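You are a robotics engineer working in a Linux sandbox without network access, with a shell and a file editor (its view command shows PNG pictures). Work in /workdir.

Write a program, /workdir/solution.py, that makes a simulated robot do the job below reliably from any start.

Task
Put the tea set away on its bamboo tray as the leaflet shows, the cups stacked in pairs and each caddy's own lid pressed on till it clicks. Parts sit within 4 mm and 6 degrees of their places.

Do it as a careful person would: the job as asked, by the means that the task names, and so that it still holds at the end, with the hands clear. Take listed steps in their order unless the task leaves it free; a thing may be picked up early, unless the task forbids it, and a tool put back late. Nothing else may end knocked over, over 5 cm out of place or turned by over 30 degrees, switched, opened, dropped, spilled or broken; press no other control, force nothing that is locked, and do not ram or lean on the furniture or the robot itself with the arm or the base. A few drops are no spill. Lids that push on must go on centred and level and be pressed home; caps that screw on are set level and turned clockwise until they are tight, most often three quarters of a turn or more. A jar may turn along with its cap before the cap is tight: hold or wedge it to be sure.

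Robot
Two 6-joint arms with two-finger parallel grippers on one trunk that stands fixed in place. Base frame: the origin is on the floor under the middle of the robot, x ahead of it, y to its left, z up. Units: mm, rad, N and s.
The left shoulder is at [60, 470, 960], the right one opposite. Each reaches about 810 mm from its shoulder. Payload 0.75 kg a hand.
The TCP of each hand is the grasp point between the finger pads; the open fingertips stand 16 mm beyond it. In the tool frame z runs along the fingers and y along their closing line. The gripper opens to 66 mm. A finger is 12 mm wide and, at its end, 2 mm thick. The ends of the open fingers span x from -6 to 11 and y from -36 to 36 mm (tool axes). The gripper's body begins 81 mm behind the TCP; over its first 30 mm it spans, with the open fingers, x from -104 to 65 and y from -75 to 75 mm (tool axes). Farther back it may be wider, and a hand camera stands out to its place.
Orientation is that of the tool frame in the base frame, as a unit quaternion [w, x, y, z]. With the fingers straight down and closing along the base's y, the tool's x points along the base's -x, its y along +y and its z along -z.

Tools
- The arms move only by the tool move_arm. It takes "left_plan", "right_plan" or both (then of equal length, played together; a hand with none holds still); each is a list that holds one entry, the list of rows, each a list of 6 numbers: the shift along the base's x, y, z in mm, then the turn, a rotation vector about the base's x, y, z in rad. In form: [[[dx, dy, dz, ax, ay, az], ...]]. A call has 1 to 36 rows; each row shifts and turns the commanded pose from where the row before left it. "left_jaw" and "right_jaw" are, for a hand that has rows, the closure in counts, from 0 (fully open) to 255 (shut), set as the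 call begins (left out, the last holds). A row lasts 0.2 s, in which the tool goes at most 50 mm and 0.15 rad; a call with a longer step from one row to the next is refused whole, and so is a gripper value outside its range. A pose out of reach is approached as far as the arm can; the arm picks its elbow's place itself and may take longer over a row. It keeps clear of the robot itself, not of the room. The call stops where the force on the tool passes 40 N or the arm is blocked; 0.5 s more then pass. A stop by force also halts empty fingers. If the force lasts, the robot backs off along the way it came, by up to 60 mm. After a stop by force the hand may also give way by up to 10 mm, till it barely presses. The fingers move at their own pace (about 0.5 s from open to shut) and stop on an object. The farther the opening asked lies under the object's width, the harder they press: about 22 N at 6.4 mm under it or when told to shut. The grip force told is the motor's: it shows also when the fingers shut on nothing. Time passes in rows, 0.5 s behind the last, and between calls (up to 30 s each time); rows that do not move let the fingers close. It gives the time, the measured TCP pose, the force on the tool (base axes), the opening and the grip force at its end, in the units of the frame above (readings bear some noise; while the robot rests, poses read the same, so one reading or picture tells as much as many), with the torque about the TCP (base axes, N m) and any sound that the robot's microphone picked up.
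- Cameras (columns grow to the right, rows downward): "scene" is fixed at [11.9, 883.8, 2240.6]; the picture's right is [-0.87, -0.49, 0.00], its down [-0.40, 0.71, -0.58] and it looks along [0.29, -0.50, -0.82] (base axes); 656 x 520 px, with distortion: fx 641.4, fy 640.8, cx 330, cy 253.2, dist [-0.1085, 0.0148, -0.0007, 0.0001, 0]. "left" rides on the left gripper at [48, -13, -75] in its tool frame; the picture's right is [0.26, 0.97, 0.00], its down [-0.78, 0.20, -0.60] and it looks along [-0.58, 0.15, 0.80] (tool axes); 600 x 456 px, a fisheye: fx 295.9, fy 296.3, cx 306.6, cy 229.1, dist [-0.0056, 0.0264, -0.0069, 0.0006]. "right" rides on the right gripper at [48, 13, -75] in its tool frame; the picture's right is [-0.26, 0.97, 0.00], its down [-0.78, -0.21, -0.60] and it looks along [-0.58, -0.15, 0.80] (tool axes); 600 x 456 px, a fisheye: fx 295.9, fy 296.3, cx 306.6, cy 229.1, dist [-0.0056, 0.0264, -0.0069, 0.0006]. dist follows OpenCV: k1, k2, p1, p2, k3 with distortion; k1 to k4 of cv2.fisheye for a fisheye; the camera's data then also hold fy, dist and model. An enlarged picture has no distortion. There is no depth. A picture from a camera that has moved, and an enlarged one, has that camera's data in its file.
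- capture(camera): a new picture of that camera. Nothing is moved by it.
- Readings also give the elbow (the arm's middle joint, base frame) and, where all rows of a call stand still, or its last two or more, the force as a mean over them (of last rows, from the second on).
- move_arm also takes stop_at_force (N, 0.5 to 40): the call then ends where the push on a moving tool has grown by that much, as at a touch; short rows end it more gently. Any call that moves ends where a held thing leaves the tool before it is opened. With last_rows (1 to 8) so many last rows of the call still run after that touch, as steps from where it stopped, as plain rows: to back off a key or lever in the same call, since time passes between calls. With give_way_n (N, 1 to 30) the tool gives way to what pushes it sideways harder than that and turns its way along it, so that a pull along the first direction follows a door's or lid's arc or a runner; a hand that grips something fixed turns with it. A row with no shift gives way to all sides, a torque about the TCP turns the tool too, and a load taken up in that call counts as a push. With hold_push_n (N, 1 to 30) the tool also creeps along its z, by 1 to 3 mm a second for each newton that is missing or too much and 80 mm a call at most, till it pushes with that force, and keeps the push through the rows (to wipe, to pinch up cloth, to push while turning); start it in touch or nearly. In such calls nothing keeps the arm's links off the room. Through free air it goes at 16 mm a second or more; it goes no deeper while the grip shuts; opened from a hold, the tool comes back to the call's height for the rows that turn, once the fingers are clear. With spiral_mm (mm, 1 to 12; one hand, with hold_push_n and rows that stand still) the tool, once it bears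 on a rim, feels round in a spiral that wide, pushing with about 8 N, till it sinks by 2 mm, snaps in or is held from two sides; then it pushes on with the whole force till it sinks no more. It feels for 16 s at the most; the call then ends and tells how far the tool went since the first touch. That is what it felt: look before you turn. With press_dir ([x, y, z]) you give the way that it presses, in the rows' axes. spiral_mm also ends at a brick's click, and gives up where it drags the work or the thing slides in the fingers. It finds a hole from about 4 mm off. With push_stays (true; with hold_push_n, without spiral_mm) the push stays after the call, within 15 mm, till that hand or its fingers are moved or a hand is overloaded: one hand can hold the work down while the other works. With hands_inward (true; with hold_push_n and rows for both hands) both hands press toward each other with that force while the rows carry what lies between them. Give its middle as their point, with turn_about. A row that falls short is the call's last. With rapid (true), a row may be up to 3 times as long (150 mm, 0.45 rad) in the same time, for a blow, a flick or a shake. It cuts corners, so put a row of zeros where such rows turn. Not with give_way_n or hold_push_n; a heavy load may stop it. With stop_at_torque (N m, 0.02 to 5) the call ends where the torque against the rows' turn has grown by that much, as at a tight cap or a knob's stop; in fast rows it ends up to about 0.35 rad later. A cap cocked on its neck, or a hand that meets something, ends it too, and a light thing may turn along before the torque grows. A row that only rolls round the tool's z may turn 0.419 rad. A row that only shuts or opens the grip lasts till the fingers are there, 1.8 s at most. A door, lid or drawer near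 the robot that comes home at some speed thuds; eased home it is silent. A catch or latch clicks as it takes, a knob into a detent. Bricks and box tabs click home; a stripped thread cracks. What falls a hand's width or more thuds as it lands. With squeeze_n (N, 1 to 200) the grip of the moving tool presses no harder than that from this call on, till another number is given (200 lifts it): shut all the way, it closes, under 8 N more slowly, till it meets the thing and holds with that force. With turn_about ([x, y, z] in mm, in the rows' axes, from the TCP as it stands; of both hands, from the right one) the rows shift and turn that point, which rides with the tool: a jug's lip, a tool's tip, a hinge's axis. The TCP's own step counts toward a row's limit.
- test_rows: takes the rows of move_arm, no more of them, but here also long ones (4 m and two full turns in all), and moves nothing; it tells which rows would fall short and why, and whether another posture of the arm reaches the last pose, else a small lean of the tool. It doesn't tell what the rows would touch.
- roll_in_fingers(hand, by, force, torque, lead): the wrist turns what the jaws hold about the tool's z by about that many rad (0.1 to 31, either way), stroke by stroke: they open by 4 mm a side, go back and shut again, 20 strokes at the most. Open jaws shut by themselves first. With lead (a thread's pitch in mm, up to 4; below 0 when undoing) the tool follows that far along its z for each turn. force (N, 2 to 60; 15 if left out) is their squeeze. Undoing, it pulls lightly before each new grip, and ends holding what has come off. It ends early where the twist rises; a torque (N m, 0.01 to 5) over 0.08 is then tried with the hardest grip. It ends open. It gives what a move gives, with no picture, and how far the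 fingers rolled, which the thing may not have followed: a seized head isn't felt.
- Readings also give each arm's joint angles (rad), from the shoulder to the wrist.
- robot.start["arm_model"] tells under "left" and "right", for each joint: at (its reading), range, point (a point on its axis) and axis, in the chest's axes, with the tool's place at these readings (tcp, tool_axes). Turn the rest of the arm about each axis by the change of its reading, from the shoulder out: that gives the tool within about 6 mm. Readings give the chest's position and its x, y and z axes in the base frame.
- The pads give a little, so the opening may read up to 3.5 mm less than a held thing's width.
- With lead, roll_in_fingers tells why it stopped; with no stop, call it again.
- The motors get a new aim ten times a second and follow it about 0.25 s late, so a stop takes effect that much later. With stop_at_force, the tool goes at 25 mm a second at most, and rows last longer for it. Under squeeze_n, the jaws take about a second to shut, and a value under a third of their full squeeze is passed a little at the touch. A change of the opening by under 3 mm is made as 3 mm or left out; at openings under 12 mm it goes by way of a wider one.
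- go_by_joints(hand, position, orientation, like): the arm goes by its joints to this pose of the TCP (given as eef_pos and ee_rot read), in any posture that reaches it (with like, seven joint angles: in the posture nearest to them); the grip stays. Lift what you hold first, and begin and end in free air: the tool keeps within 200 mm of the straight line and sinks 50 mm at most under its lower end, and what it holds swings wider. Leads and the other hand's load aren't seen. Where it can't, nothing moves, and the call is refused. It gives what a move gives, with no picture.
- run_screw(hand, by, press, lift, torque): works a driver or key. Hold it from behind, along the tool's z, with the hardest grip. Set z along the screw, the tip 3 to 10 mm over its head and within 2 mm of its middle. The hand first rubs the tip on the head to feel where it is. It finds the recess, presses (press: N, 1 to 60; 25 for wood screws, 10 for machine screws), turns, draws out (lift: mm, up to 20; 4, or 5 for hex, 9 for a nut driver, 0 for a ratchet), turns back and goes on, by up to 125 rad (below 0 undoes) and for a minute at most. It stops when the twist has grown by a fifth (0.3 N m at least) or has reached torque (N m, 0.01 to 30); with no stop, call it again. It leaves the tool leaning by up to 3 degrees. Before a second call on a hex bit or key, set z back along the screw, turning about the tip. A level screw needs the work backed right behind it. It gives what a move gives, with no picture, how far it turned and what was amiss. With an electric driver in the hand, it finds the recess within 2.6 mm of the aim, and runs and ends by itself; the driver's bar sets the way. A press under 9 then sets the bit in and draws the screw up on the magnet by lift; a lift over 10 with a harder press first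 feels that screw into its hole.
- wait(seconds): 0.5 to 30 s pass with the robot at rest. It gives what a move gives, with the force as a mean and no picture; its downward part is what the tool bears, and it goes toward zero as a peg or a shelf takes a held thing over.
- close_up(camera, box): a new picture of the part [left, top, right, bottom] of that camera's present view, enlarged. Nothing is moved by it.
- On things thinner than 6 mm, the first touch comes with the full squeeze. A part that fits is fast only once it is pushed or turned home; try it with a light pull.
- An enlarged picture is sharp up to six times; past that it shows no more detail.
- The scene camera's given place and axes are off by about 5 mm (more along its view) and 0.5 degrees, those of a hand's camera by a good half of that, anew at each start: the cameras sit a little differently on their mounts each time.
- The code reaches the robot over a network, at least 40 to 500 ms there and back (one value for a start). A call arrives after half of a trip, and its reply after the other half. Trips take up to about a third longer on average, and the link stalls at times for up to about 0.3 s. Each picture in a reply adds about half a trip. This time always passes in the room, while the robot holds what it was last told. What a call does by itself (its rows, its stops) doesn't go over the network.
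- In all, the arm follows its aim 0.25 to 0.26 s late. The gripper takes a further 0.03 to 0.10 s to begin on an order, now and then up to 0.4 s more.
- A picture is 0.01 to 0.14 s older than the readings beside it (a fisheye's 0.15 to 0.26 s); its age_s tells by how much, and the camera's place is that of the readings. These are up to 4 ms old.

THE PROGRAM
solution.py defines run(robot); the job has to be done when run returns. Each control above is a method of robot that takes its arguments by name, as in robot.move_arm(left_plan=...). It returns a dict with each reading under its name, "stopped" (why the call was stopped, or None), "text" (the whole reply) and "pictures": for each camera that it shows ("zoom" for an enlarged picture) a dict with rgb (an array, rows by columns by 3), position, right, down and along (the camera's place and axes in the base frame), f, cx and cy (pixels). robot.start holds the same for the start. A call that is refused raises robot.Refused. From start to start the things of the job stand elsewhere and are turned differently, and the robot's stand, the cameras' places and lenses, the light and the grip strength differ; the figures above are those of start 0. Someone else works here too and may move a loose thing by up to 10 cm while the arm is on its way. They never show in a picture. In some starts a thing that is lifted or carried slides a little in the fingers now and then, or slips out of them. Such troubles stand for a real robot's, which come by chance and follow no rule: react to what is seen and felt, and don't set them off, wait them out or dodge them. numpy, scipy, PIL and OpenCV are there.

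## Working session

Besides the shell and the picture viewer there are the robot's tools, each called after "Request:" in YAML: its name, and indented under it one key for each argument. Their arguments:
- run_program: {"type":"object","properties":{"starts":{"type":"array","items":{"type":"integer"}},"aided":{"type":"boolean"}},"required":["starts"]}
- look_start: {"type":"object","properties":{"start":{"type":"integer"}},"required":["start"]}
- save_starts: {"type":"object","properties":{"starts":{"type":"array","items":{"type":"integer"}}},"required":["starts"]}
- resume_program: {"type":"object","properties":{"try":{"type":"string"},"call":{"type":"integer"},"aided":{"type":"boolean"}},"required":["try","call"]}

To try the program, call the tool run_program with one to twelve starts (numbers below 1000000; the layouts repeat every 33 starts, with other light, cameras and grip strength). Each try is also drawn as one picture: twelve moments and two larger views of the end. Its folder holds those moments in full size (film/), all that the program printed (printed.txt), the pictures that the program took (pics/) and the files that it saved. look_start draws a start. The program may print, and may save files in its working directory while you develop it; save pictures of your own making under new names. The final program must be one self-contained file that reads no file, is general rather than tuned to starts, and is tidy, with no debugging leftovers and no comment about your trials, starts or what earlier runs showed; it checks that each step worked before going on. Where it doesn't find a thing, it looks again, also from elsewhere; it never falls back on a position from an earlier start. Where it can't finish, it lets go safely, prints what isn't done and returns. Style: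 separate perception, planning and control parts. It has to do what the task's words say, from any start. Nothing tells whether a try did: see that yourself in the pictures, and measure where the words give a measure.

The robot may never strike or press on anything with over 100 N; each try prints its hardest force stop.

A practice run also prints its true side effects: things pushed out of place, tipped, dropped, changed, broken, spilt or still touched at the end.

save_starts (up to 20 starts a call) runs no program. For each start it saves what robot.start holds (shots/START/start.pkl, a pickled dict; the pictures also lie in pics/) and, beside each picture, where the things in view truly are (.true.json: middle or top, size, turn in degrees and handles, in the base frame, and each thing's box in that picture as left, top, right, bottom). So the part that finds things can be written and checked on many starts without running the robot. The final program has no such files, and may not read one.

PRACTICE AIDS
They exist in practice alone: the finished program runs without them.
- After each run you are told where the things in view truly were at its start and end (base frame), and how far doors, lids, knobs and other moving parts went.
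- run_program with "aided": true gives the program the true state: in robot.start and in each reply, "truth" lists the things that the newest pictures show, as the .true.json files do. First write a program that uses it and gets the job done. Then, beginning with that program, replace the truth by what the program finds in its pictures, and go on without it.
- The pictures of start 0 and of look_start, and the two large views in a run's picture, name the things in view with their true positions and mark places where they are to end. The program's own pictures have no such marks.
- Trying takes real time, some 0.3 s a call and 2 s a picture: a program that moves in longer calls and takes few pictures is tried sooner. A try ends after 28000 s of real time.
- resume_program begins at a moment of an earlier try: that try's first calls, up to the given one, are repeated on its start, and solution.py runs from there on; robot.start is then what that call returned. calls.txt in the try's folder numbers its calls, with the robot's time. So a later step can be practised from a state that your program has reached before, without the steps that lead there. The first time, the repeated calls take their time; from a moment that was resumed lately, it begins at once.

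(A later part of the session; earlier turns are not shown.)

```bash
cd /workdir && cat src/10_shapes.py src/15_kin.py
```

```text
# ------------------------------------------------------------------ shapes
# A solid can trace rays and list the curves that may show as edges. Colours
# are as seen beside cloth of the colour CLOTH; SHINY has no colour of its own.

CLOTH = (92, 117, 91)
SHINY = (np.nan,) * 3


def sampled_lines(starts, ends, step):
    points, tangents = [np.zeros((0, 3))], [np.zeros((0, 3))]
    for a, b in zip(starts, ends):
        count = max(1, round(np.linalg.norm(b - a) / step))
        points.append(a + (b - a) * ((np.arange(count) + 0.5) / count)[:, None])
        tangents.append(np.tile(unit(b - a), (count, 1)))
    return np.vstack(points), np.vstack(tangents)


class Turned:
    """A solid of revolution from rows of radius, height and the colour of the face that follows."""

    def __init__(self, rows):
        self.profile = np.array([row[:2] for row in rows], float)
        self.colours = np.array([row[2] for row in rows[:-1]], float)

    def trace(self, eye, rays):
        (r0, z0), (dr, dz) = self.profile[:-1].T, np.diff(self.profile, axis=0).T
        k0, k1 = dz * r0 + (eye[2] - z0) * dr, rays[:, 2:] * dr
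        a = dz ** 2 * (rays[:, :1] ** 2 + rays[:, 1:2] ** 2) - k1 ** 2
        b = dz ** 2 * (rays[:, :2] @ eye[:2])[:, None] - k0 * k1
        c = dz ** 2 * (eye[:2] @ eye[:2]) - k0 ** 2
        with np.errstate(invalid="ignore", divide="ignore"):
            root = np.where(dz == 0, 0.0, np.sqrt(b * b - a * c))
            depth = np.stack([(-b - root) / a, (-b + root) / a])
            r = np.hypot(eye[0] + depth * rays[:, :1], eye[1] + depth * rays[:, 1:2])
            z = eye[2] + depth * rays[:, 2:]
            along = ((r - r0) * dr + (z - z0) * dz) / (dr ** 2 + dz ** 2)
            off = np.abs((r - r0) * dz - (z - z0) * dr)
            depth = np.where((depth > 0) & (along >= 0) & (along <= 1) & (off < 0.05), depth, np.inf).min(0)
        face = depth.argmin(1)
        return depth.min(1), face, self.colours[face]

    def curves(self, eye, step):
        points, tangents = [], []
        for r, z in self.profile[self.profile[:, 0] > 0]:
            angle = np.linspace(0, 2 * np.pi, max(6, round(2 * np.pi * r / step)), endpoint=False)
            points.append(np.c_[r * np.cos(angle), r * np.sin(angle), np.full_like(angle, z)])
            tangents.append(np.c_[-np.sin(angle), np.cos(angle), np.zeros_like(angle)])
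        starts, ends = [], []
        for (r0, z0), (r1, z1) in zip(self.profile[:-1], self.profile[1:]):
            if z1 > z0:
                cosine = (r0 - (r1 - r0) * (z0 - eye[2]) / (z1 - z0)) / max(np.hypot(*eye[:2]), 1e-6)
                for side in (1, -1) if abs(cosine) < 1 else ():
                    angle = np.arctan2(eye[1], eye[0]) + side * np.arccos(cosine)
                    starts.append(np.array([r0 * np.cos(angle), r0 * np.sin(angle), z0]))
                    ends.append(np.array([r1 * np.cos(angle), r1 * np.sin(angle), z1]))
        line_points, line_tangents = sampled_lines(starts, ends, step)
        return np.vstack(points + [line_points]), np.vstack(tangents + [line_tangents])


class Block:
    """The convex hull of some corners; faces that look up have the first colour."""

    def __init__(self, corners, top, side):
        corners = np.array(corners, float)
        hull = ConvexHull(corners)
        self.planes, face = np.unique(hull.equations.round(4), axis=0, return_inverse=True)
        self.colours = np.where(self.planes[:, 2:3] > 0.9, top, side).astype(float)
        creases = {tuple(sorted(np.delete(hull.simplices[i], k))) for i in range(len(face)) for k in range(3)
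                   if face[i] != face[hull.neighbors[i, k]]}
        self.creases = corners[np.array(sorted(creases))]

    def trace(self, eye, rays):
        slope = rays @ self.planes[:, :3].T
        depth = -(self.planes[:, :3] @ eye + self.planes[:, 3]) / np.where(slope == 0, 1e-12, slope)
        entry = np.where(slope < 0, depth, -np.inf)
        first, face = entry.max(1), entry.argmax(1)
        hit = (first > 0) & (first < np.where(slope >= 0, depth, np.inf).min(1))
        return np.where(hit, first, np.inf), face, self.colours[face]

    def curves(self, eye, step):
        return sampled_lines(self.creases[:, 0], self.creases[:, 1], step)


class Board(Block):
    """A block with round recesses in its top, each given as (x, y, Turned)."""

    def __init__(self, corners, top, side, recesses):
        super().__init__(corners, top, side)
        self.recesses = [(np.array([x, y, 0.0]), solid) for x, y, solid in recesses]

    def trace(self, eye, rays):
        depth, face, colour = super().trace(eye, rays)
        on_top = np.isfinite(depth) & (self.planes[face, 2] > 0.9)
        spot = eye + rays * np.where(on_top, depth, 0)[:, None]
        for centre, solid in self.recesses:
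            inside = on_top & (np.hypot(*(spot - centre)[:, :2].T) < solid.profile[-1, 0] - 0.01)
            if inside.any():
                depth[inside], inner, colour[inside] = solid.trace(eye - centre, rays[inside])
                face[inside] = inner + len(self.planes)
        return depth, face, colour

    def curves(self, eye, step):
        found = [super().curves(eye, step)]
        for centre, solid in self.recesses:
            points, tangents = solid.curves(eye - centre, step)
            found.append((points + centre, tangents))
        return np.vstack([f[0] for f in found]), np.vstack([f[1] for f in found])


def box_corners(xs, ys, zs):
    return list(itertools.product(xs, ys, zs))


def tube(path, radius, colour, end):
    """Cylinders along a path of (x, z) points, each with its pose; the face at the path's end has its own colour."""
    path = np.array([(x, 0, z) for x, z in path], float)
    solids = []
    for a, b in zip(path[:-1], path[1:]):
        length, cap = np.linalg.norm(b - a) + 0.5, end if (b == path[-1]).all() else colour
        rows = [(0, -0.5, colour), (radius, -0.5, colour), (radius, length, cap), (0, length, None)]
        solids.append((Turned(rows), make_pose(a, turn_between(UP, unit(b - a)))))
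    return solids


@dataclass(eq=False)
class Shape:
    """Solids with their poses; the origin is the middle of the underside."""
    solids: list
    radius: float
    height: float
    rim: tuple = ()         # the height and the radii of the circles by which it is found
    grip: tuple = ()        # how far down the fingers reach on it, its width there and their opening beforehand
    posts: list = None      # upright cylinders that hold all of it, each as x, radius and top
    reach: float = 0.0      # how far it extends from its axis with whatever stands out
    lip: float = 0.0        # how far the rim is drawn out along x
    directed: bool = False  # whether its turn about the axis shows
    glossy: bool = False    # whether its faces mirror their surroundings

    def __post_init__(self):
        self.reach = self.reach or self.radius
        self.posts = [(0, self.radius, self.height)] if self.posts is None else self.posts

    def drawn_out(self, points):
        """Points of the round solid, moved to where the lip has them."""
        angle = np.arctan2(points[:, 1], points[:, 0])
        rise = np.clip((points[:, 2] - self.height + 12) / 12, 0, 1)
        bulge = self.lip * rise ** 2 * np.exp(-(angle / LIP_WIDTH) ** 2)
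        return points + bulge[:, None] * np.c_[np.cos(angle), np.sin(angle), np.zeros_like(angle)]


def turned_shape(rows, extra=(), **more):
    solid = Turned(rows)
    return Shape([(solid, np.eye(4)), *extra], *solid.profile.max(0), **more)


CLAY, CLAY_TOP, CLAY_INSIDE = (68, 49, 38), (116, 80, 68), (34, 15, 10)
CHINA, CHINA_TOP, CHINA_INSIDE, COBALT = (104, 112, 102), (188, 193, 182), (105, 107, 99), (35, 50, 70)
BAMBOO, BAMBOO_SIDE, BAMBOO_FLOOR = (179, 142, 83), (72, 55, 26), (140, 105, 58)
LACQUER = {"green": ((26, 55, 32), (45, 96, 63)), "red": ((80, 29, 19), (150, 47, 41))}
LIP_WIDTH = 0.31

HANDLE = [(-26, 41.3), (-42.3, 41.3), (-46.8, 38.7), (-48.7, 32.5), (-46.8, 26.3), (-42.3, 23.7), (-28, 23.7)]
SPOUT = [(28, 27), (41.8, 36), (46.6, 46)]
POT = turned_shape(
    [(0, 0, CLAY_TOP), (27, 0, CLAY), (29.1, 2.5, CLAY), (29.1, 35, CLAY), (27.1, 41, CLAY), (24.4, 45, CLAY),
     (24.4, 50, CLAY_TOP), (21.2, 50, CLAY_INSIDE), (21.2, 4, CLAY_INSIDE), (0, 4, None)],
    tube(HANDLE, 2.9, CLAY, CLAY) + tube(SPOUT, 3.9, CLAY, CLAY_TOP),
    rim=(50, 21.2, 24.4), grip=(23, 58, 66), reach=53, directed=True,
    posts=[(0, 29, 42), (0, 25, 50), (-34, 5, 45), (-41, 5, 45), (-48, 5, 43), (33, 6, 38), (40, 5, 46), (46, 5, 52)])
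PITCHER = turned_shape(
    [(0, 0, CHINA_TOP), (24.5, 0, CHINA), (27, 3, CHINA), (27, 48, CHINA), (26, 55, CHINA), (27.2, 62, CHINA_TOP),
     (24, 62, CHINA_INSIDE), (23.4, 4, CHINA_INSIDE), (0, 4, None)],
    rim=(62, 24, 27.2), grip=(36, 54, 66), posts=[(0, 27, 62), (24, 9, 62)], reach=33, lip=5, directed=True)
INFUSER = turned_shape(
    [(0, 0, SHINY), (17, 0, SHINY), (20.2, 4, SHINY), (20.2, 31.3, SHINY), (24, 31.3, SHINY), (24, 39, SHINY),
     (17.4, 39, SHINY), (17.4, 2.5, SHINY), (0, 2.5, None)],
    rim=(39, 17.4, 24), grip=(31.5, 48, 62))
POT_LID = turned_shape(
    [(0, 0, CLAY_TOP), (16.2, 0, CLAY), (16.2, 7, CLAY_TOP), (24, 7, CLAY), (24, 9.5, CLAY_TOP), (5, 13, CLAY),
     (5, 16, CLAY), (8, 17, CLAY), (8, 25, CLAY), (7, 26, CLAY), (0, 26, None)],
    rim=(9, 24), grip=(14.5, 16, 34), posts=[(0, 24, 11), (0, 8, 26)])
CUP = turned_shape(
    [(0, 0, CHINA_TOP), (17.5, 0, CHINA_INSIDE), (18.8, 2, CHINA_INSIDE), (18.8, 8, CHINA_TOP), (23, 9, CHINA),
     (23, 24.8, COBALT), (23, 27.8, CHINA), (23, 32, CHINA_TOP), (20, 32, CHINA_INSIDE), (20, 10, CHINA_INSIDE),
     (0, 4, None)],
    rim=(32, 20, 23), grip=(19, 46, 60))
CADDY = {name: turned_shape(
    [(0, 0, top), (21, 0, side), (22, 1, side), (22, 49.7, top), (18.5, 49.7, SHINY), (18.5, 61.8, SHINY),
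     (17.4, 61.8, SHINY), (17.4, 2, SHINY), (0, 2, None)],
    rim=(62, 18), grip=(34, 44, 58), glossy=True) for name, (side, top) in LACQUER.items()}
CADDY_LID = {name: turned_shape(
    [(0, 13, top), (19.5, 13, side), (19.5, 0, top), (22.1, 0, side), (22.1, 14.7, np.mean([side, top], 0)),
     (21.1, 16.2, top), (0, 16.2, None)],
    rim=(15, 22), grip=(4, 44.6, 58), glossy=True) for name, (side, top) in LACQUER.items()}

# Toppled, these two are better held elsewhere: the pot by its neck, clear of handle and spout, and its lid by the edge.
OTHER_GRIPS = {POT: [replace(POT, grip=(45.5, 48.8, 60))], POT_LID: [replace(POT_LID, grip=(5, 48, 62))]}
STRANGER = Shape([], 45, 70)    # stands for something unknown

TRAY_TOP, RECESS_FLOOR = 26.0, 10.0
PLAY = 1.5      # how far a seated part can be from the middle of its seat
RECESSES = {"pot": (-55.1, 38.1, 30.3), "pitcher": (65.1, 38, 28.3), "outer cup": (-90.9, -44.1, 24.3),
            "inner cup": (-27.9, -44.1, 24.3), "green caddy": (33.1, -44.1, 23.3), "red caddy": (93.3, -44.1, 23.3)}
FELT = {"green caddy": (40, 100, 66), "red caddy": (130, 40, 42)}


@dataclass
class Seat:
    """Where the leaflet puts a part: in its recess, or on another part."""
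    shape: Shape
    base: str = None            # the part that it stands on
    rise: float = RECESS_FLOOR  # the height of its underside over that of the base or the tray
    depth: float = TRAY_TOP - RECESS_FLOOR  # how far it sinks in
    yaw: float = 0.0
    pressed: bool = False


STEPS = [{"pot": Seat(POT), "pitcher": Seat(PITCHER, yaw=np.pi)},
         {"infuser": Seat(INFUSER, "pot", 19.5, 30.5)},
         {"pot lid": Seat(POT_LID, "infuser", 33.5, 6)},
         {f"{place} cup": Seat(CUP, depth=8) for place in ("outer", "inner")},
         {f"{place} top cup": Seat(CUP, f"{place} cup", 24, 8) for place in ("outer", "inner")},
         {f"{name} caddy": Seat(CADDY[name]) for name in LACQUER},
         {f"{name} lid": Seat(CADDY_LID[name], f"{name} caddy", 50, 12, pressed=True) for name in LACQUER}]
SEATS = {name: seat for step in STEPS for name, seat in step.items()}
PARTS = {name: seat.shape for name, seat in SEATS.items()}


def recess(name):
    x, y, r = RECESSES[name]
    return x, y, Turned([(0, RECESS_FLOOR, FELT.get(name, BAMBOO_FLOOR)), (r, RECESS_FLOOR, BAMBOO_SIDE),
                         (r, TRAY_TOP - 1, BAMBOO), (r + 1, TRAY_TOP, None)])


TRAY_HALF = np.array([127.15, 82.05])
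TRAY = Shape([(Board(box_corners(*np.outer(TRAY_HALF, (-1, 1)), (0, TRAY_TOP)), BAMBOO, BAMBOO_SIDE,
                     [recess(name) for name in RECESSES]), np.eye(4))], 152, TRAY_TOP, posts=[], directed=True)

# Cross-sections of a finger: z in the tool frame, its span in x, and its span in y beyond half the opening.
FINGER_SECTIONS = [(16, -2.5, 8.5, 0, 1.5), (0, -8, 12.5, 1.3, 7.5), (-16, -13, 17, 3, 15),
                   (-36, -20, 23, 4.5, 24), (-44, -23, 29, 5, 26), (-58, -26, 30, 6, 27), (-77, -18, 22, 8, 27)]
PINCH = np.array([3.0, 0.0, 10.0])      # the point between the fingertips, in the tool frame, that a part's axis meets
FINGERTIP = np.array([8.0, 0.0, 16.0])  # the corner of the shut fingers that touches first
DARK = (35, 35, 35)
FINGER = {side: Shape([(Block([(x, side * y, z) for z, x0, x1, y0, y1 in FINGER_SECTIONS
                               for x in (x0, x1) for y in (y0, y1)], DARK, DARK), np.eye(4))], 100, 0)
          for side in (1, -1)}


@dataclass(eq=False)
class Body:
    """A shape at a pose."""
    shape: Shape
    pose: np.ndarray
    name: str = ""

    @property
    def position(self):
        return self.pose[:3, 3]

    def at(self, pose):
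        return Body(self.shape, pose, self.name)

    def moved(self, motion):
        return self.at(motion @ self.pose)


def top_of(body):
    """The height of the body's highest point, however it is tilted."""
    rising = body.pose[2, 2]
    return body.position[2] + max(rising, 0) * body.shape.height + np.sqrt(max(1 - rising ** 2, 0)) * body.shape.radius


def middle_of(body):
    return apply(body.pose, UP * body.shape.height / 2)


def stands(body):
    """Whether the body stands upright on the table."""
    return tilt_of(body.pose) < 10 * DEG and body.position[2] < TABLE_Z + 8


def overhang(shape, axes):
    """How far a round part reaches below its origin when it has these axes, or each of an array of them."""
    rising, (radius, height) = axes[..., 2:, 2], shape.solids[0][0].profile.T
    return (np.sqrt(np.maximum(1 - rising ** 2, 0)) * radius - rising * height).max(-1, keepdims=True)


def resting(shape, spot, axes):
    """The pose with these axes, or an array of them, in which a part rests on a spot with its middle over it."""
    return make_pose(spot + UP * overhang(shape, axes) - axes[..., 2] * [1, 1, 0] * shape.height / 2, axes)


def out_of_table(body):
    """The part raised by as much as it seems to be sunk in the table."""
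    sunk = TABLE_Z + overhang(body.shape, body.pose[:3, :3])[0] - body.position[2]
    return body.at(lifted(body.pose, max(sunk, 0)))


def finger_bodies(tool, opening):
    return [Body(FINGER[side], tool @ make_pose((0, side * opening / 2, 0)), "finger") for side in (1, -1)]


# -------------------------------------------------------------------- arms
# Joints are counted the same way on both arms: waist, shoulder, elbow, forearm roll, wrist pitch, wrist roll.

HANDS = ("left", "right")
SHOULDER = {"left": np.array([60.0, 470.0, 960.0]), "right": np.array([60.0, -470.0, 960.0])}
UPPER_ARM, UPPER_ARM_BEND, FOREARM, WRIST = 305.8, 0.196, 300.0, 199.7
WIDEST = 66.0   # opening of the fingers


def about(axis, angle):
    """Rotations about the axis with this index, by one angle or an array of them."""
    first, second = (axis + 1) % 3, (axis + 2) % 3
    matrix = np.zeros((*np.shape(angle), 3, 3))
    matrix[..., axis, axis] = 1
    matrix[..., first, first] = matrix[..., second, second] = np.cos(angle)
    matrix[..., second, first], matrix[..., first, second] = np.sin(angle), -np.sin(angle)
    return matrix


def about_y(angle):
    return about(1, angle)


def about_z(angle):
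    return about(2, angle)


def hand_axes(heading, lean):
    """Tool axes with a level closing line and the fingers leaning from straight down toward the heading."""
    return about_z(heading) @ about_y(np.pi - lean)


def heading_of(tool):
    return np.arctan2(-tool[..., 0, 1], tool[..., 1, 1])


def lean_of(tool):
    return np.arctan2(-tool[..., 2, 0], -tool[..., 2, 2])


def arm_chain(hand, q):
    """The tool pose, and a point on each joint's axis with that axis."""
    waist = about_z(q[0])
    elbow = SHOULDER[hand] + UPPER_ARM * (waist @ about_y(q[1] + UPPER_ARM_BEND))[:, 2]
    forearm = waist @ about_y(q[1] + q[2]) @ about_z(q[3])
    wrist = elbow + FOREARM * forearm[:, 2]
    axes = forearm @ about_y(q[4]) @ about_z(q[5])
    points = np.array([SHOULDER[hand], SHOULDER[hand], elbow, wrist, wrist, wrist])
    directions = np.array([UP, waist[:, 1], waist[:, 1], forearm[:, 2], forearm[:, 1], axes[:, 2]])
    return make_pose(wrist + WRIST * axes[:, 2], axes), points, directions


def tool_at(hand, q):
    return arm_chain(hand, q)[0]


def joint_motions(hand, q, point):
    """The pose step at a point on the tool for a unit turn of each joint: 6 by 6."""
    _, points, directions = arm_chain(hand, q)
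    return np.c_[np.cross(directions, point - points), directions].T


def droop(hand, q):
    """How far the arm's weight draws each joint from its command."""
    tool, points, directions = arm_chain(hand, q)
    weights = np.array([points[2], points[3], points[3] + 100 * tool[:3, 2] + 22 * tool[:3, 0]])
    levers = np.einsum("jwi,ji->jw", np.cross(weights - points[:, None], -UP), directions)
    return (levers * [[0, 0, 0], [60, 18, 0], [0, 3, 17], [0, 0, 12], [0, 0, 77], [0, 0, 0]]).sum(1) * 1e-6


def joints_for(hand, tool):
    """Joints, elbow up, that give a tool pose or an array of them; out of reach they stretch toward it."""
    x, y, z = np.moveaxis(tool[..., :3, 3] - WRIST * tool[..., :3, 2] - SHOULDER[hand], -1, 0)
    span = np.minimum(np.sqrt(x * x + y * y + z * z), UPPER_ARM + FOREARM - 1e-3)
    at_shoulder = np.arccos(np.clip((UPPER_ARM ** 2 + span ** 2 - FOREARM ** 2) / (2 * UPPER_ARM * span), -1, 1))
    at_elbow = np.arccos(np.clip((span ** 2 - UPPER_ARM ** 2 - FOREARM ** 2) / (2 * UPPER_ARM * FOREARM), -1, 1))
    waist, shoulder = np.arctan2(y, x), np.arctan2(np.hypot(x, y), z) - at_shoulder - UPPER_ARM_BEND
    elbow = at_elbow + UPPER_ARM_BEND
    rest = about_y(-shoulder - elbow) @ about_z(-waist) @ tool[..., :3, :3]
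    return np.stack([waist, shoulder, elbow, np.arctan2(rest[..., 1, 2], rest[..., 0, 2]),
                     np.arccos(np.clip(rest[..., 2, 2], -1, 1)), np.arctan2(rest[..., 2, 1], -rest[..., 2, 0])], -1)


class ArmModel:
    """How an arm truly stands at given joint readings.

    Its values are the joints' offsets, the shift and tilt of its stand, and those of the camera on its mount.
    """
    SPREAD = np.repeat([0.05, 0.05, 6.0, 0.007, 3.5, 0.006], 3)

    def __init__(self, hand, mount):
        self.hand, self.told_mount = hand, mount
        self.set(np.zeros(18))

    def set(self, values):
        self.values, self.offsets = values, values[:6]
        self.stand = nudged(make_pose(SHOULDER[self.hand]), values[6:12]) @ make_pose(-SHOULDER[self.hand])
        self.mount = nudged(self.told_mount, values[12:])

    def tool(self, q):
        return self.stand @ tool_at(self.hand, q + self.offsets)

    def camera(self, q):
        return self.tool(q) @ self.mount

    def joints(self, tool):
        return joints_for(self.hand, inverse(self.stand) @ tool) - self.offsets

    def leeway(self, tool):
        """How far the joints keep clear of their stops, of full stretch and of a straight wrist; negative if not."""
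        q = self.joints(tool)
        low = [-2.0, -1.5, UPPER_ARM_BEND + max(0.22, 0.2 - self.offsets[2]), -1.7, 0.14, -2.85]
        high = [2.0, 1.205, 2.8, 1.7, 2.1, 2.85]
        return (np.minimum(q - low, high - q) * [1, 1.5, 0.5, 1, 0.5, 1]).min(-1)

    def camera_gradient(self, q):
        """How the camera's pose changes with the values: 6 by 18."""
        tool = self.tool(q)
        eye = apply(tool, self.mount[:3, 3])
        return np.hstack([joint_motions(self.hand, q + self.offsets, eye), carried(eye - SHOULDER[self.hand]),
                          np.kron(np.eye(2), tool[:3, :3])])
```

```bash
cd /workdir && cat src/20_vision.py src/25_find.py
```

```text
# -------------------------------------------------------------- perception

def sample(image, pixels):
    """Bilinear samples at an array of pixel positions."""
    flat = pixels.reshape(-1, 2).astype(np.float32)
    padded = np.vstack([flat, np.zeros((1024 - len(flat) % 1024, 2), np.float32)]).reshape(-1, 1024, 2)
    values = cv2.remap(image, padded, None, cv2.INTER_LINEAR, borderMode=cv2.BORDER_REPLICATE)
    return values.reshape(-1, *image.shape[2:])[:len(flat)].reshape(*pixels.shape[:-1], *image.shape[2:])


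def balance(rgb):
    """The gains that set a picture's brightness and colour cast so that the cloth has the colour CLOTH."""
    colours = cv2.GaussianBlur(np.float32(rgb), (0, 0), 1.5)[::4, ::4].reshape(-1, 3)
    red, green, blue = colours.T
    cloth = (green > 45) & (green > 1.1 * red) & (green > 1.08 * blue) & (green < 1.6 * red)
    return np.float32(CLOTH / np.median(colours[cloth], axis=0) if cloth.sum() > 300 else 1)


class Picture:
    """A picture of a hand's fisheye camera, with the arm's joints and the grip's opening when it was taken."""

    def __init__(self, data, model, q, opening):
        self.rgb, self.gains = data["rgb"], balance(data["rgb"])
        self.size = np.array(self.rgb.shape[1::-1])
        self.focal = np.array([data["f"], data["fy"]])
        self.centre = np.array([data["cx"], data["cy"]])
        self.distortion = [*data["dist"][::-1], 1]
        self.model, self.q, self.opening = model, q, opening
        self.place()

    def place(self, pose=None):
        """Puts the camera at a pose, or else where the arm's model has it."""
        self.pose = self.model.camera(self.q) if pose is None else pose
        self.eye = self.pose[:3, 3]
        self.tool = self.pose @ inverse(self.model.mount)
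        self.fingers = finger_bodies(self.tool, self.opening)

    @functools.lru_cache(maxsize=8)
    def blurred(self, sigma):
        return cv2.GaussianBlur(self.rgb * self.gains, (0, 0), sigma)

    def _radius(self, angle):
        return angle * np.polyval(self.distortion, angle ** 2)

    def project(self, points):
        local = (points - self.eye) @ self.pose[:3, :3]
        off_axis = np.maximum(np.hypot(local[..., 0], local[..., 1]), 1e-9)
        scale = self._radius(np.minimum(np.arctan2(off_axis, local[..., 2]), 1.6)) / off_axis
        return local[..., :2] * scale[..., None] * self.focal + self.centre

    def rays(self, pixels):
        plane = (pixels - self.centre) / self.focal
        angles = np.linspace(0, 1.4, 700)
        angle = np.interp(np.linalg.norm(plane, axis=-1), self._radius(angles), angles)[..., None]
        return np.concatenate([unit(plane) * np.sin(angle), np.cos(angle)], -1) @ self.pose[:3, :3].T

    def shows(self, pixels):
        u, v = pixels[..., 0], pixels[..., 1]
        return ((u > 4) & (u < self.size[0] - 5) & (v > 4) & (v < 0.88 * self.size[1])
                & (np.hypot(u - self.centre[0], v - self.centre[1]) < 1.04 * self.focal[0]))

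    def gradient(self, points):
        """How the pixels of points change with their position: points by 2 by 3."""
        return np.stack([(self.project(points + d) - self.project(points - d)) / 0.1 for d in np.eye(3) * 0.05], -1)

    def pixels_per_mm(self, point):
        return self.focal[0] / np.linalg.norm(point - self.eye)

    def look_at(self, points, behind=(), sigma=0.7):
        """The colours at points, and whether they are in view past the fingers and the bodies given."""
        coarse = np.mgrid[:self.size[1]:4, :self.size[0]:4][::-1].transpose(1, 2, 0)
        owner = trace([*self.fingers, *behind], self.eye, self.rays(coarse).reshape(-1, 3))[1]
        covered = cv2.dilate(np.float32(owner >= 0).reshape(coarse.shape[:2]), np.ones((3, 3)))
        pixels = self.project(points)
        return sample(self.blurred(sigma), pixels), self.shows(pixels) & (sample(covered, pixels / 4) < 0.3)


def trace(bodies, eye, rays):
    """Depth, body index, face and colour that the rays meet; the cloth has the index -1."""
    depth, owner, face = np.full(len(rays), np.inf), np.full(len(rays), -1), np.zeros(len(rays), int)
    colour = np.tile(np.array(CLOTH, float), (len(rays), 1))
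    for index, body in enumerate(bodies):
        half = body.shape.height / 2
        middle = apply(body.pose, UP * half) - eye
        near = np.flatnonzero(middle @ middle - (rays @ middle) ** 2 < (body.shape.reach + 1) ** 2 + half ** 2)
        for number, (solid, pose) in enumerate(body.shape.solids if len(near) else ()):
            pose = body.pose @ pose
            d, f, c = solid.trace(apply(inverse(pose), eye), rays[near] @ pose[:3, :3])
            closer = d < depth[near]
            hit = near[closer]
            depth[hit], owner[hit], face[hit], colour[hit] = d[closer], index, f[closer] + 100 * number, c[closer]
    return depth, owner, face, colour


@dataclass
class Edges:
    """Points on edges that should show, with the edges' directions and the colour step across each."""
    points: np.ndarray
    tangents: np.ndarray
    contrast: np.ndarray

    def __len__(self):
        return len(self.points)

    def __getitem__(self, which):
        return Edges(self.points[which], self.tangents[which], self.contrast[which])

    def moved(self, motion):
        return Edges(apply(motion, self.points), self.tangents @ motion[:3, :3].T, self.contrast)

    def in_picture(self, picture):
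        """Their pixels and normals."""
        pixels = picture.project(self.points)
        along = unit(picture.project(self.points + 0.05 * self.tangents) - pixels)
        return pixels, along[:, ::-1] * [1, -1]

    def response(self, steps):
        """Colour steps (points by any by 3) measured against the expected ones, in grey levels."""
        signed = np.einsum("n...c,nc->n...", steps, unit(np.nan_to_num(self.contrast)))
        shiny = np.isnan(self.contrast[:, 0])
        signed[shiny] = np.linalg.norm(steps[shiny], axis=-1) - 5
        return signed

    def strength(self):
        """The response at which an edge counts as clearly there."""
        return np.clip(0.25 * np.nan_to_num(np.linalg.norm(self.contrast, axis=1), nan=90), 9, 25)


def joined(many):
    return Edges(*(np.vstack([getattr(edges, name) for edges in many]) for name in ("points", "tangents", "contrast")))


def body_edges(picture, body, others, spacing):
    """The edges of a body that the picture should show past the fingers and the others, so many pixels apart."""
    step = max(0.8, spacing / picture.pixels_per_mm(body.position))
    found = []
    for solid, pose in body.shape.solids:
        points, tangents = solid.curves(apply(inverse(body.pose @ pose), picture.eye), step)
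        found.append(Edges(points, tangents, np.zeros_like(points)).moved(body.pose @ pose))
    edges = joined(found)
    edges = edges[picture.shows(picture.project(edges.points))]
    if not len(edges):
        return edges
    pixels, normals = edges.in_picture(picture)
    offsets = np.array([-2.5, -0.15, 0.15, 2.5])[:, None, None]
    rays = picture.rays(pixels + offsets * normals).reshape(-1, 3)
    traced = trace([body, *picture.fingers, *others], picture.eye, rays)
    depth, owner, face, colour = (t.reshape(4, len(edges), *t.shape[1:]) for t in traced)
    distance = np.linalg.norm(edges.points - picture.eye, axis=1)
    on_body = ((owner[1:3] == 0) & (np.abs(depth[1:3] - distance) < 4)).any(0)
    edges.contrast = colour[2] - colour[1]
    sideways = abs(body.pose[2, 2]) < 0.8     # the faces' colours hold only where the light falls along the axis
    outline = (owner[1] != owner[2]) | (np.abs(np.diff(np.minimum(depth[1:3], 1e4), axis=0)[0]) > 4)
    faint = ((owner[1] == owner[2]) & (face[1] == face[2])) | (np.linalg.norm(edges.contrast, axis=1) < 20)
    faint &= ~(sideways & outline)
    on_finger = (owner == 1) | (owner == 2)
    edges.contrast[on_finger[1:3].any(0) | body.shape.glossy & (owner[1:3] >= 0).all(0) | sideways] = np.nan
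    edges = edges[on_body & ~faint & ~(on_finger & (depth < distance)).any(0)]
    if body.shape.lip:
        own = edges.moved(inverse(body.pose))
        points = body.shape.drawn_out(own.points)
        tangents = unit(body.shape.drawn_out(own.points + 0.05 * own.tangents) - points)
        edges = Edges(points, tangents, own.contrast).moved(body.pose)
    return edges


def visible_edges(picture, bodies, others, spacing=4.0):
    return joined([body_edges(picture, body, [b for b in [*bodies, *others] if b is not body], spacing)
                   for body in bodies])


def edge_scores(picture, edges, pixels, normals, sigma):
    """Per edge point and trial, how well an edge shows there: -1 to 1. Pixels are points by trials by 2."""
    image, across = picture.blurred(sigma), 1.2 * max(sigma, 1.0) * normals[:, None]
    response = edges.response(sample(image, pixels + across) - sample(image, pixels - across))
    return np.tanh(response / (edges.strength()[:, None] * max(1.0, sigma ** 0.5))) * picture.shows(pixels)


def pose_gradient(picture, points, origin):
    """How the pixels of points change with a step of the pose that carries them: points by 2 by 6."""
    shift = picture.gradient(points)
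    return np.concatenate([shift, np.cross((points - origin)[:, None], shift)], -1)


def search(picture, edges, origin, covariance, trials=1200):
    """A few different pose steps about origin that lay the edges well on the picture's, from coarse to fine."""
    random = np.random.default_rng(1)
    edges = edges[random.permutation(len(edges))[:160]]
    pixels, normals = edges.in_picture(picture)
    root = np.linalg.cholesky(covariance + 1e-12 * np.eye(6))
    motion = pose_gradient(picture, edges.points, origin) @ root
    gains, modes = np.linalg.eigh(np.einsum("nia,nib->ab", motion, motion) / len(motion))
    gains = np.sqrt(np.maximum(gains, 1e-12))
    best, width = np.zeros((1, 6)), np.ones(6)
    for sigma in (5.0, 3.0, 1.8, 1.0):
        if sigma > 1.0 and sigma > 0.4 * gains.max():
            continue
        steps = best[random.integers(len(best), size=trials)] + (random.normal(size=(trials, 6)) * width) @ modes.T
        steps[:len(best)] = best
        moved = pixels[:, None] + (motion @ steps.T).transpose(0, 2, 1)
        score = edge_scores(picture, edges, moved, normals, sigma).mean(0) - 0.004 * (steps ** 2).sum(1)
        best = []
        for _ in range(12):
            best.append(steps[score.argmax()])
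            score[np.linalg.norm((steps - best[-1]) @ modes * gains, axis=1) < 0.9 * sigma] -= 2
        best, width = np.array(best), np.minimum(0.7 * sigma / gains, 0.6)
    return best[:4] @ root.T


def nearest_edges(picture, edges, pixels, normals, window):
    """For each point the offset along its normal to the likeliest edge, and how clear that is (0 to 1)."""
    offsets = np.arange(-window - 1.5, window + 1.51, 0.5)
    colours = sample(picture.blurred(0.7), pixels[:, None] + offsets[:, None] * normals[:, None])
    response, offsets = edges.response(colours[:, 4:] - colours[:, :-4]), offsets[2:-2]
    left, middle, right = response[:, :-2], response[:, 1:-1], response[:, 2:]
    clear = np.where((middle >= left) & (middle > right), np.maximum(middle, 0) / edges.strength()[:, None], 0)
    pick = (np.sqrt(clear) * np.exp(-0.7 * (offsets[1:-1] / window) ** 2)).argmax(1)
    row = np.arange(len(pick))
    left, middle, right, clear = left[row, pick], middle[row, pick], right[row, pick], clear[row, pick]
    fine = 0.25 * (left - right) / np.minimum(left - 2 * middle + right, -1e-6)
    return offsets[1:-1][pick] + np.clip(fine, -0.25, 0.25), np.clip(2 * clear - 0.7, 0, 1)


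@dataclass
class Fit:
    """A pose as a picture has it."""
    pose: np.ndarray
    covariance: np.ndarray
    support: float = 0.0    # the share of the expected edge points that were found
    count: int = 0          # how many were expected


EDGE_NOISE = 1.2


def refine(picture, outline, pose, prior, belief, windows):
    """Draws an outline, given in its own frame, onto the nearest edges within ever narrower windows."""
    for window in windows:
        edges = outline.moved(pose)
        pixels, normals = edges.in_picture(picture)
        miss, clear = nearest_edges(picture, edges, pixels, normals, window)
        rows = np.einsum("ni,nij->nj", normals, pose_gradient(picture, edges.points, pose[:3, 3]))
        step, pull = np.zeros(6), belief @ difference(prior, pose)
        for scale in np.array([0.6, 0.4, 0.3, 0.3]) * window:
            trust = clear / (1 + ((miss - rows @ step) / scale) ** 2) ** 2 / EDGE_NOISE ** 2
            information = belief + (rows.T * trust) @ rows
            step = np.linalg.solve(information, pull + rows.T @ (trust * miss))
        pose = nudged(pose, step)
    return Fit(pose, np.linalg.inv(information), np.mean((np.abs(miss - rows @ step) < 1.1) * clear), len(edges))


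def fit_pose(picture, bodies, others, covariance, wide=True):
    """Fits the pose of the first body to the picture's edges; the rest of the bodies move along with it."""
    prior, belief = bodies[0].pose, np.linalg.inv(covariance + spread(0.01, 0.001))

    def worth(fit):
        step = difference(fit.pose, prior)
        return fit.support - 0.003 * step @ belief @ step

    fit = Fit(prior, covariance)
    for windows in ((4, 3, 2), (3, 2, 2)) if wide else ((4, 3), (2, 2)):
        moved = [body.moved(fit.pose @ inverse(prior)) for body in bodies]
        edges, starts = visible_edges(picture, moved, others), [fit.pose]
        if len(edges) < 12:
            return Fit(prior, covariance)
        if wide and not fit.count:
            starts += [nudged(prior, step) for step in search(picture, edges, prior[:3, 3], covariance)]
        outline = edges.moved(inverse(fit.pose))
        fit = max((refine(picture, outline, start, prior, belief, windows) for start in starts), key=worth)
    return fit
class Grid:
    """Points on a level, a step apart; the first index runs along x and the second along y."""

    def __init__(self, low, high, step):
        self.low, self.step = np.array(low, float), step
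        self.xy = np.stack(np.meshgrid(*(np.arange(a, b, step) for a, b in zip(low, high)), indexing="ij"), -1)
        self.shape = self.xy.shape[:2]

    def at(self, z):
        return np.dstack([self.xy, np.full(self.shape, z)])

    def index(self, points):
        cell = np.round((points[..., :2] - self.low) / self.step).astype(int)
        return np.clip(cell[..., 0], 0, self.shape[0] - 1), np.clip(cell[..., 1], 0, self.shape[1] - 1)


WORKSPACE = (180, -560), (940, 720)


def correlate(image, kernel):
    return cv2.filter2D(np.float32(image), -1, np.float32(kernel), borderType=cv2.BORDER_CONSTANT)


def is_bamboo(colours):
    red, green, blue = np.moveaxis(colours, -1, 0)
    return (red > 1.08 * green) & (green > 1.25 * blue) & (green > 0.68 * red)


def is_cloth(colours):
    red, green, blue = np.moveaxis(colours, -1, 0)
    return (green > 1.17 * red) & (green > 1.15 * blue) & (green < 1.55 * red) & (green < 1.55 * blue) & (green > 30)


def guess_tray(picture):
    """The tray's rough pose, up to half a turn, from where the picture shows bamboo."""
    grid, window = Grid(*WORKSPACE, 6), Grid((-180, -180), (181, 181), 6)
    colours, seen = picture.look_at(grid.at(TABLE_Z + TRAY_TOP), sigma=1.8)
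    bamboo = is_bamboo(colours) & seen
    best = (0, None)
    for yaw in np.arange(0, np.pi, 4 * DEG):
        beyond = (np.abs(window.xy @ about_z(yaw)[:2, :2]) - TRAY_HALF).max(-1)
        inside, around = np.clip(0.5 - beyond / 16, 0, 1), beyond < 30
        score = correlate(bamboo, 2 * inside - around) - 0.5 * correlate(seen & ~bamboo, inside)
        if score.max() / inside.sum() > max(best[0], 0.15):
            best = (score.max() / inside.sum(), upright(*grid.xy.reshape(-1, 2)[score.argmax()], TABLE_Z, yaw))
    return best[1]


def find_tray(picture, world):
    """The fit of the tray, with what is seated on it, where nothing is known of its place."""
    guess, covariance = guess_tray(picture), spread((10, 10, 25), 4 * DEG)
    if guess is None:
        return Fit(None, covariance)
    fits = [fit_pose(picture, world.on_tray(guess @ upright(0, 0, 0, turn)), [], covariance) for turn in (0, np.pi)]
    fits += [fit_pose(picture, world.on_tray(fit.pose), [], covariance) for fit in fits]
    return max(fits, key=lambda fit: fit.support)


READING_NOISE = spread(0.3, 0.0012)


class Calibration:
    """Fits both arms' models and the tray's place to what the hands' cameras have seen of the tray."""

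    def __init__(self, models):
        self.models, self.sightings, self.tray = models, [], None
        self.belief = np.diag(np.r_[ArmModel.SPREAD, ArmModel.SPREAD, 1e3, 1e3, 10] ** -2.0)
        self.covariance = np.linalg.inv(self.belief)

    def gradient(self, hand, q):
        """How the tray's pose, as this camera would find it, strays with the unknowns: 6 by 39."""
        model, rows, first = self.models[hand], np.zeros((6, 39)), 18 * HANDS.index(hand)
        rows[:, first:first + 18] = -carried(self.tray[:3, 3] - model.camera(q)[:3, 3]) @ model.camera_gradient(q)
        rows[[0, 1, 5], [36, 37, 38]] = 1
        return rows

    def doubt(self, hand, q):
        """The covariance of the tray's pose in a picture yet to be taken."""
        rows = self.gradient(hand, q)
        return rows @ self.covariance @ rows.T + READING_NOISE

    def add(self, picture, fit):
        self.sightings.append((picture.model.hand, picture.q, inverse(picture.pose) @ fit.pose, fit.covariance))
        if self.tray is None:
            self.tray = levelled(fit.pose)
        for _ in range(5):
            information = self.belief.copy()
            pull = -self.belief @ np.r_[(*(self.models[hand].values for hand in HANDS), np.zeros(3))]
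            for hand, q, seen, covariance in self.sightings:
                miss = difference(self.models[hand].camera(q) @ seen, self.tray)
                rows, weight = self.gradient(hand, q), np.linalg.inv(covariance + READING_NOISE)
                weight /= np.sqrt(1 + miss @ weight @ miss / 12)
                information += rows.T @ weight @ rows
                pull += rows.T @ weight @ miss
            self.covariance = np.linalg.inv(information)
            step = self.covariance @ pull
            for hand, change in zip(HANDS, step[:36].reshape(2, 18)):
                self.models[hand].set(self.models[hand].values + change)
            self.tray = nudged(self.tray, np.r_[step[36:38], 0, 0, 0, step[38]])
```

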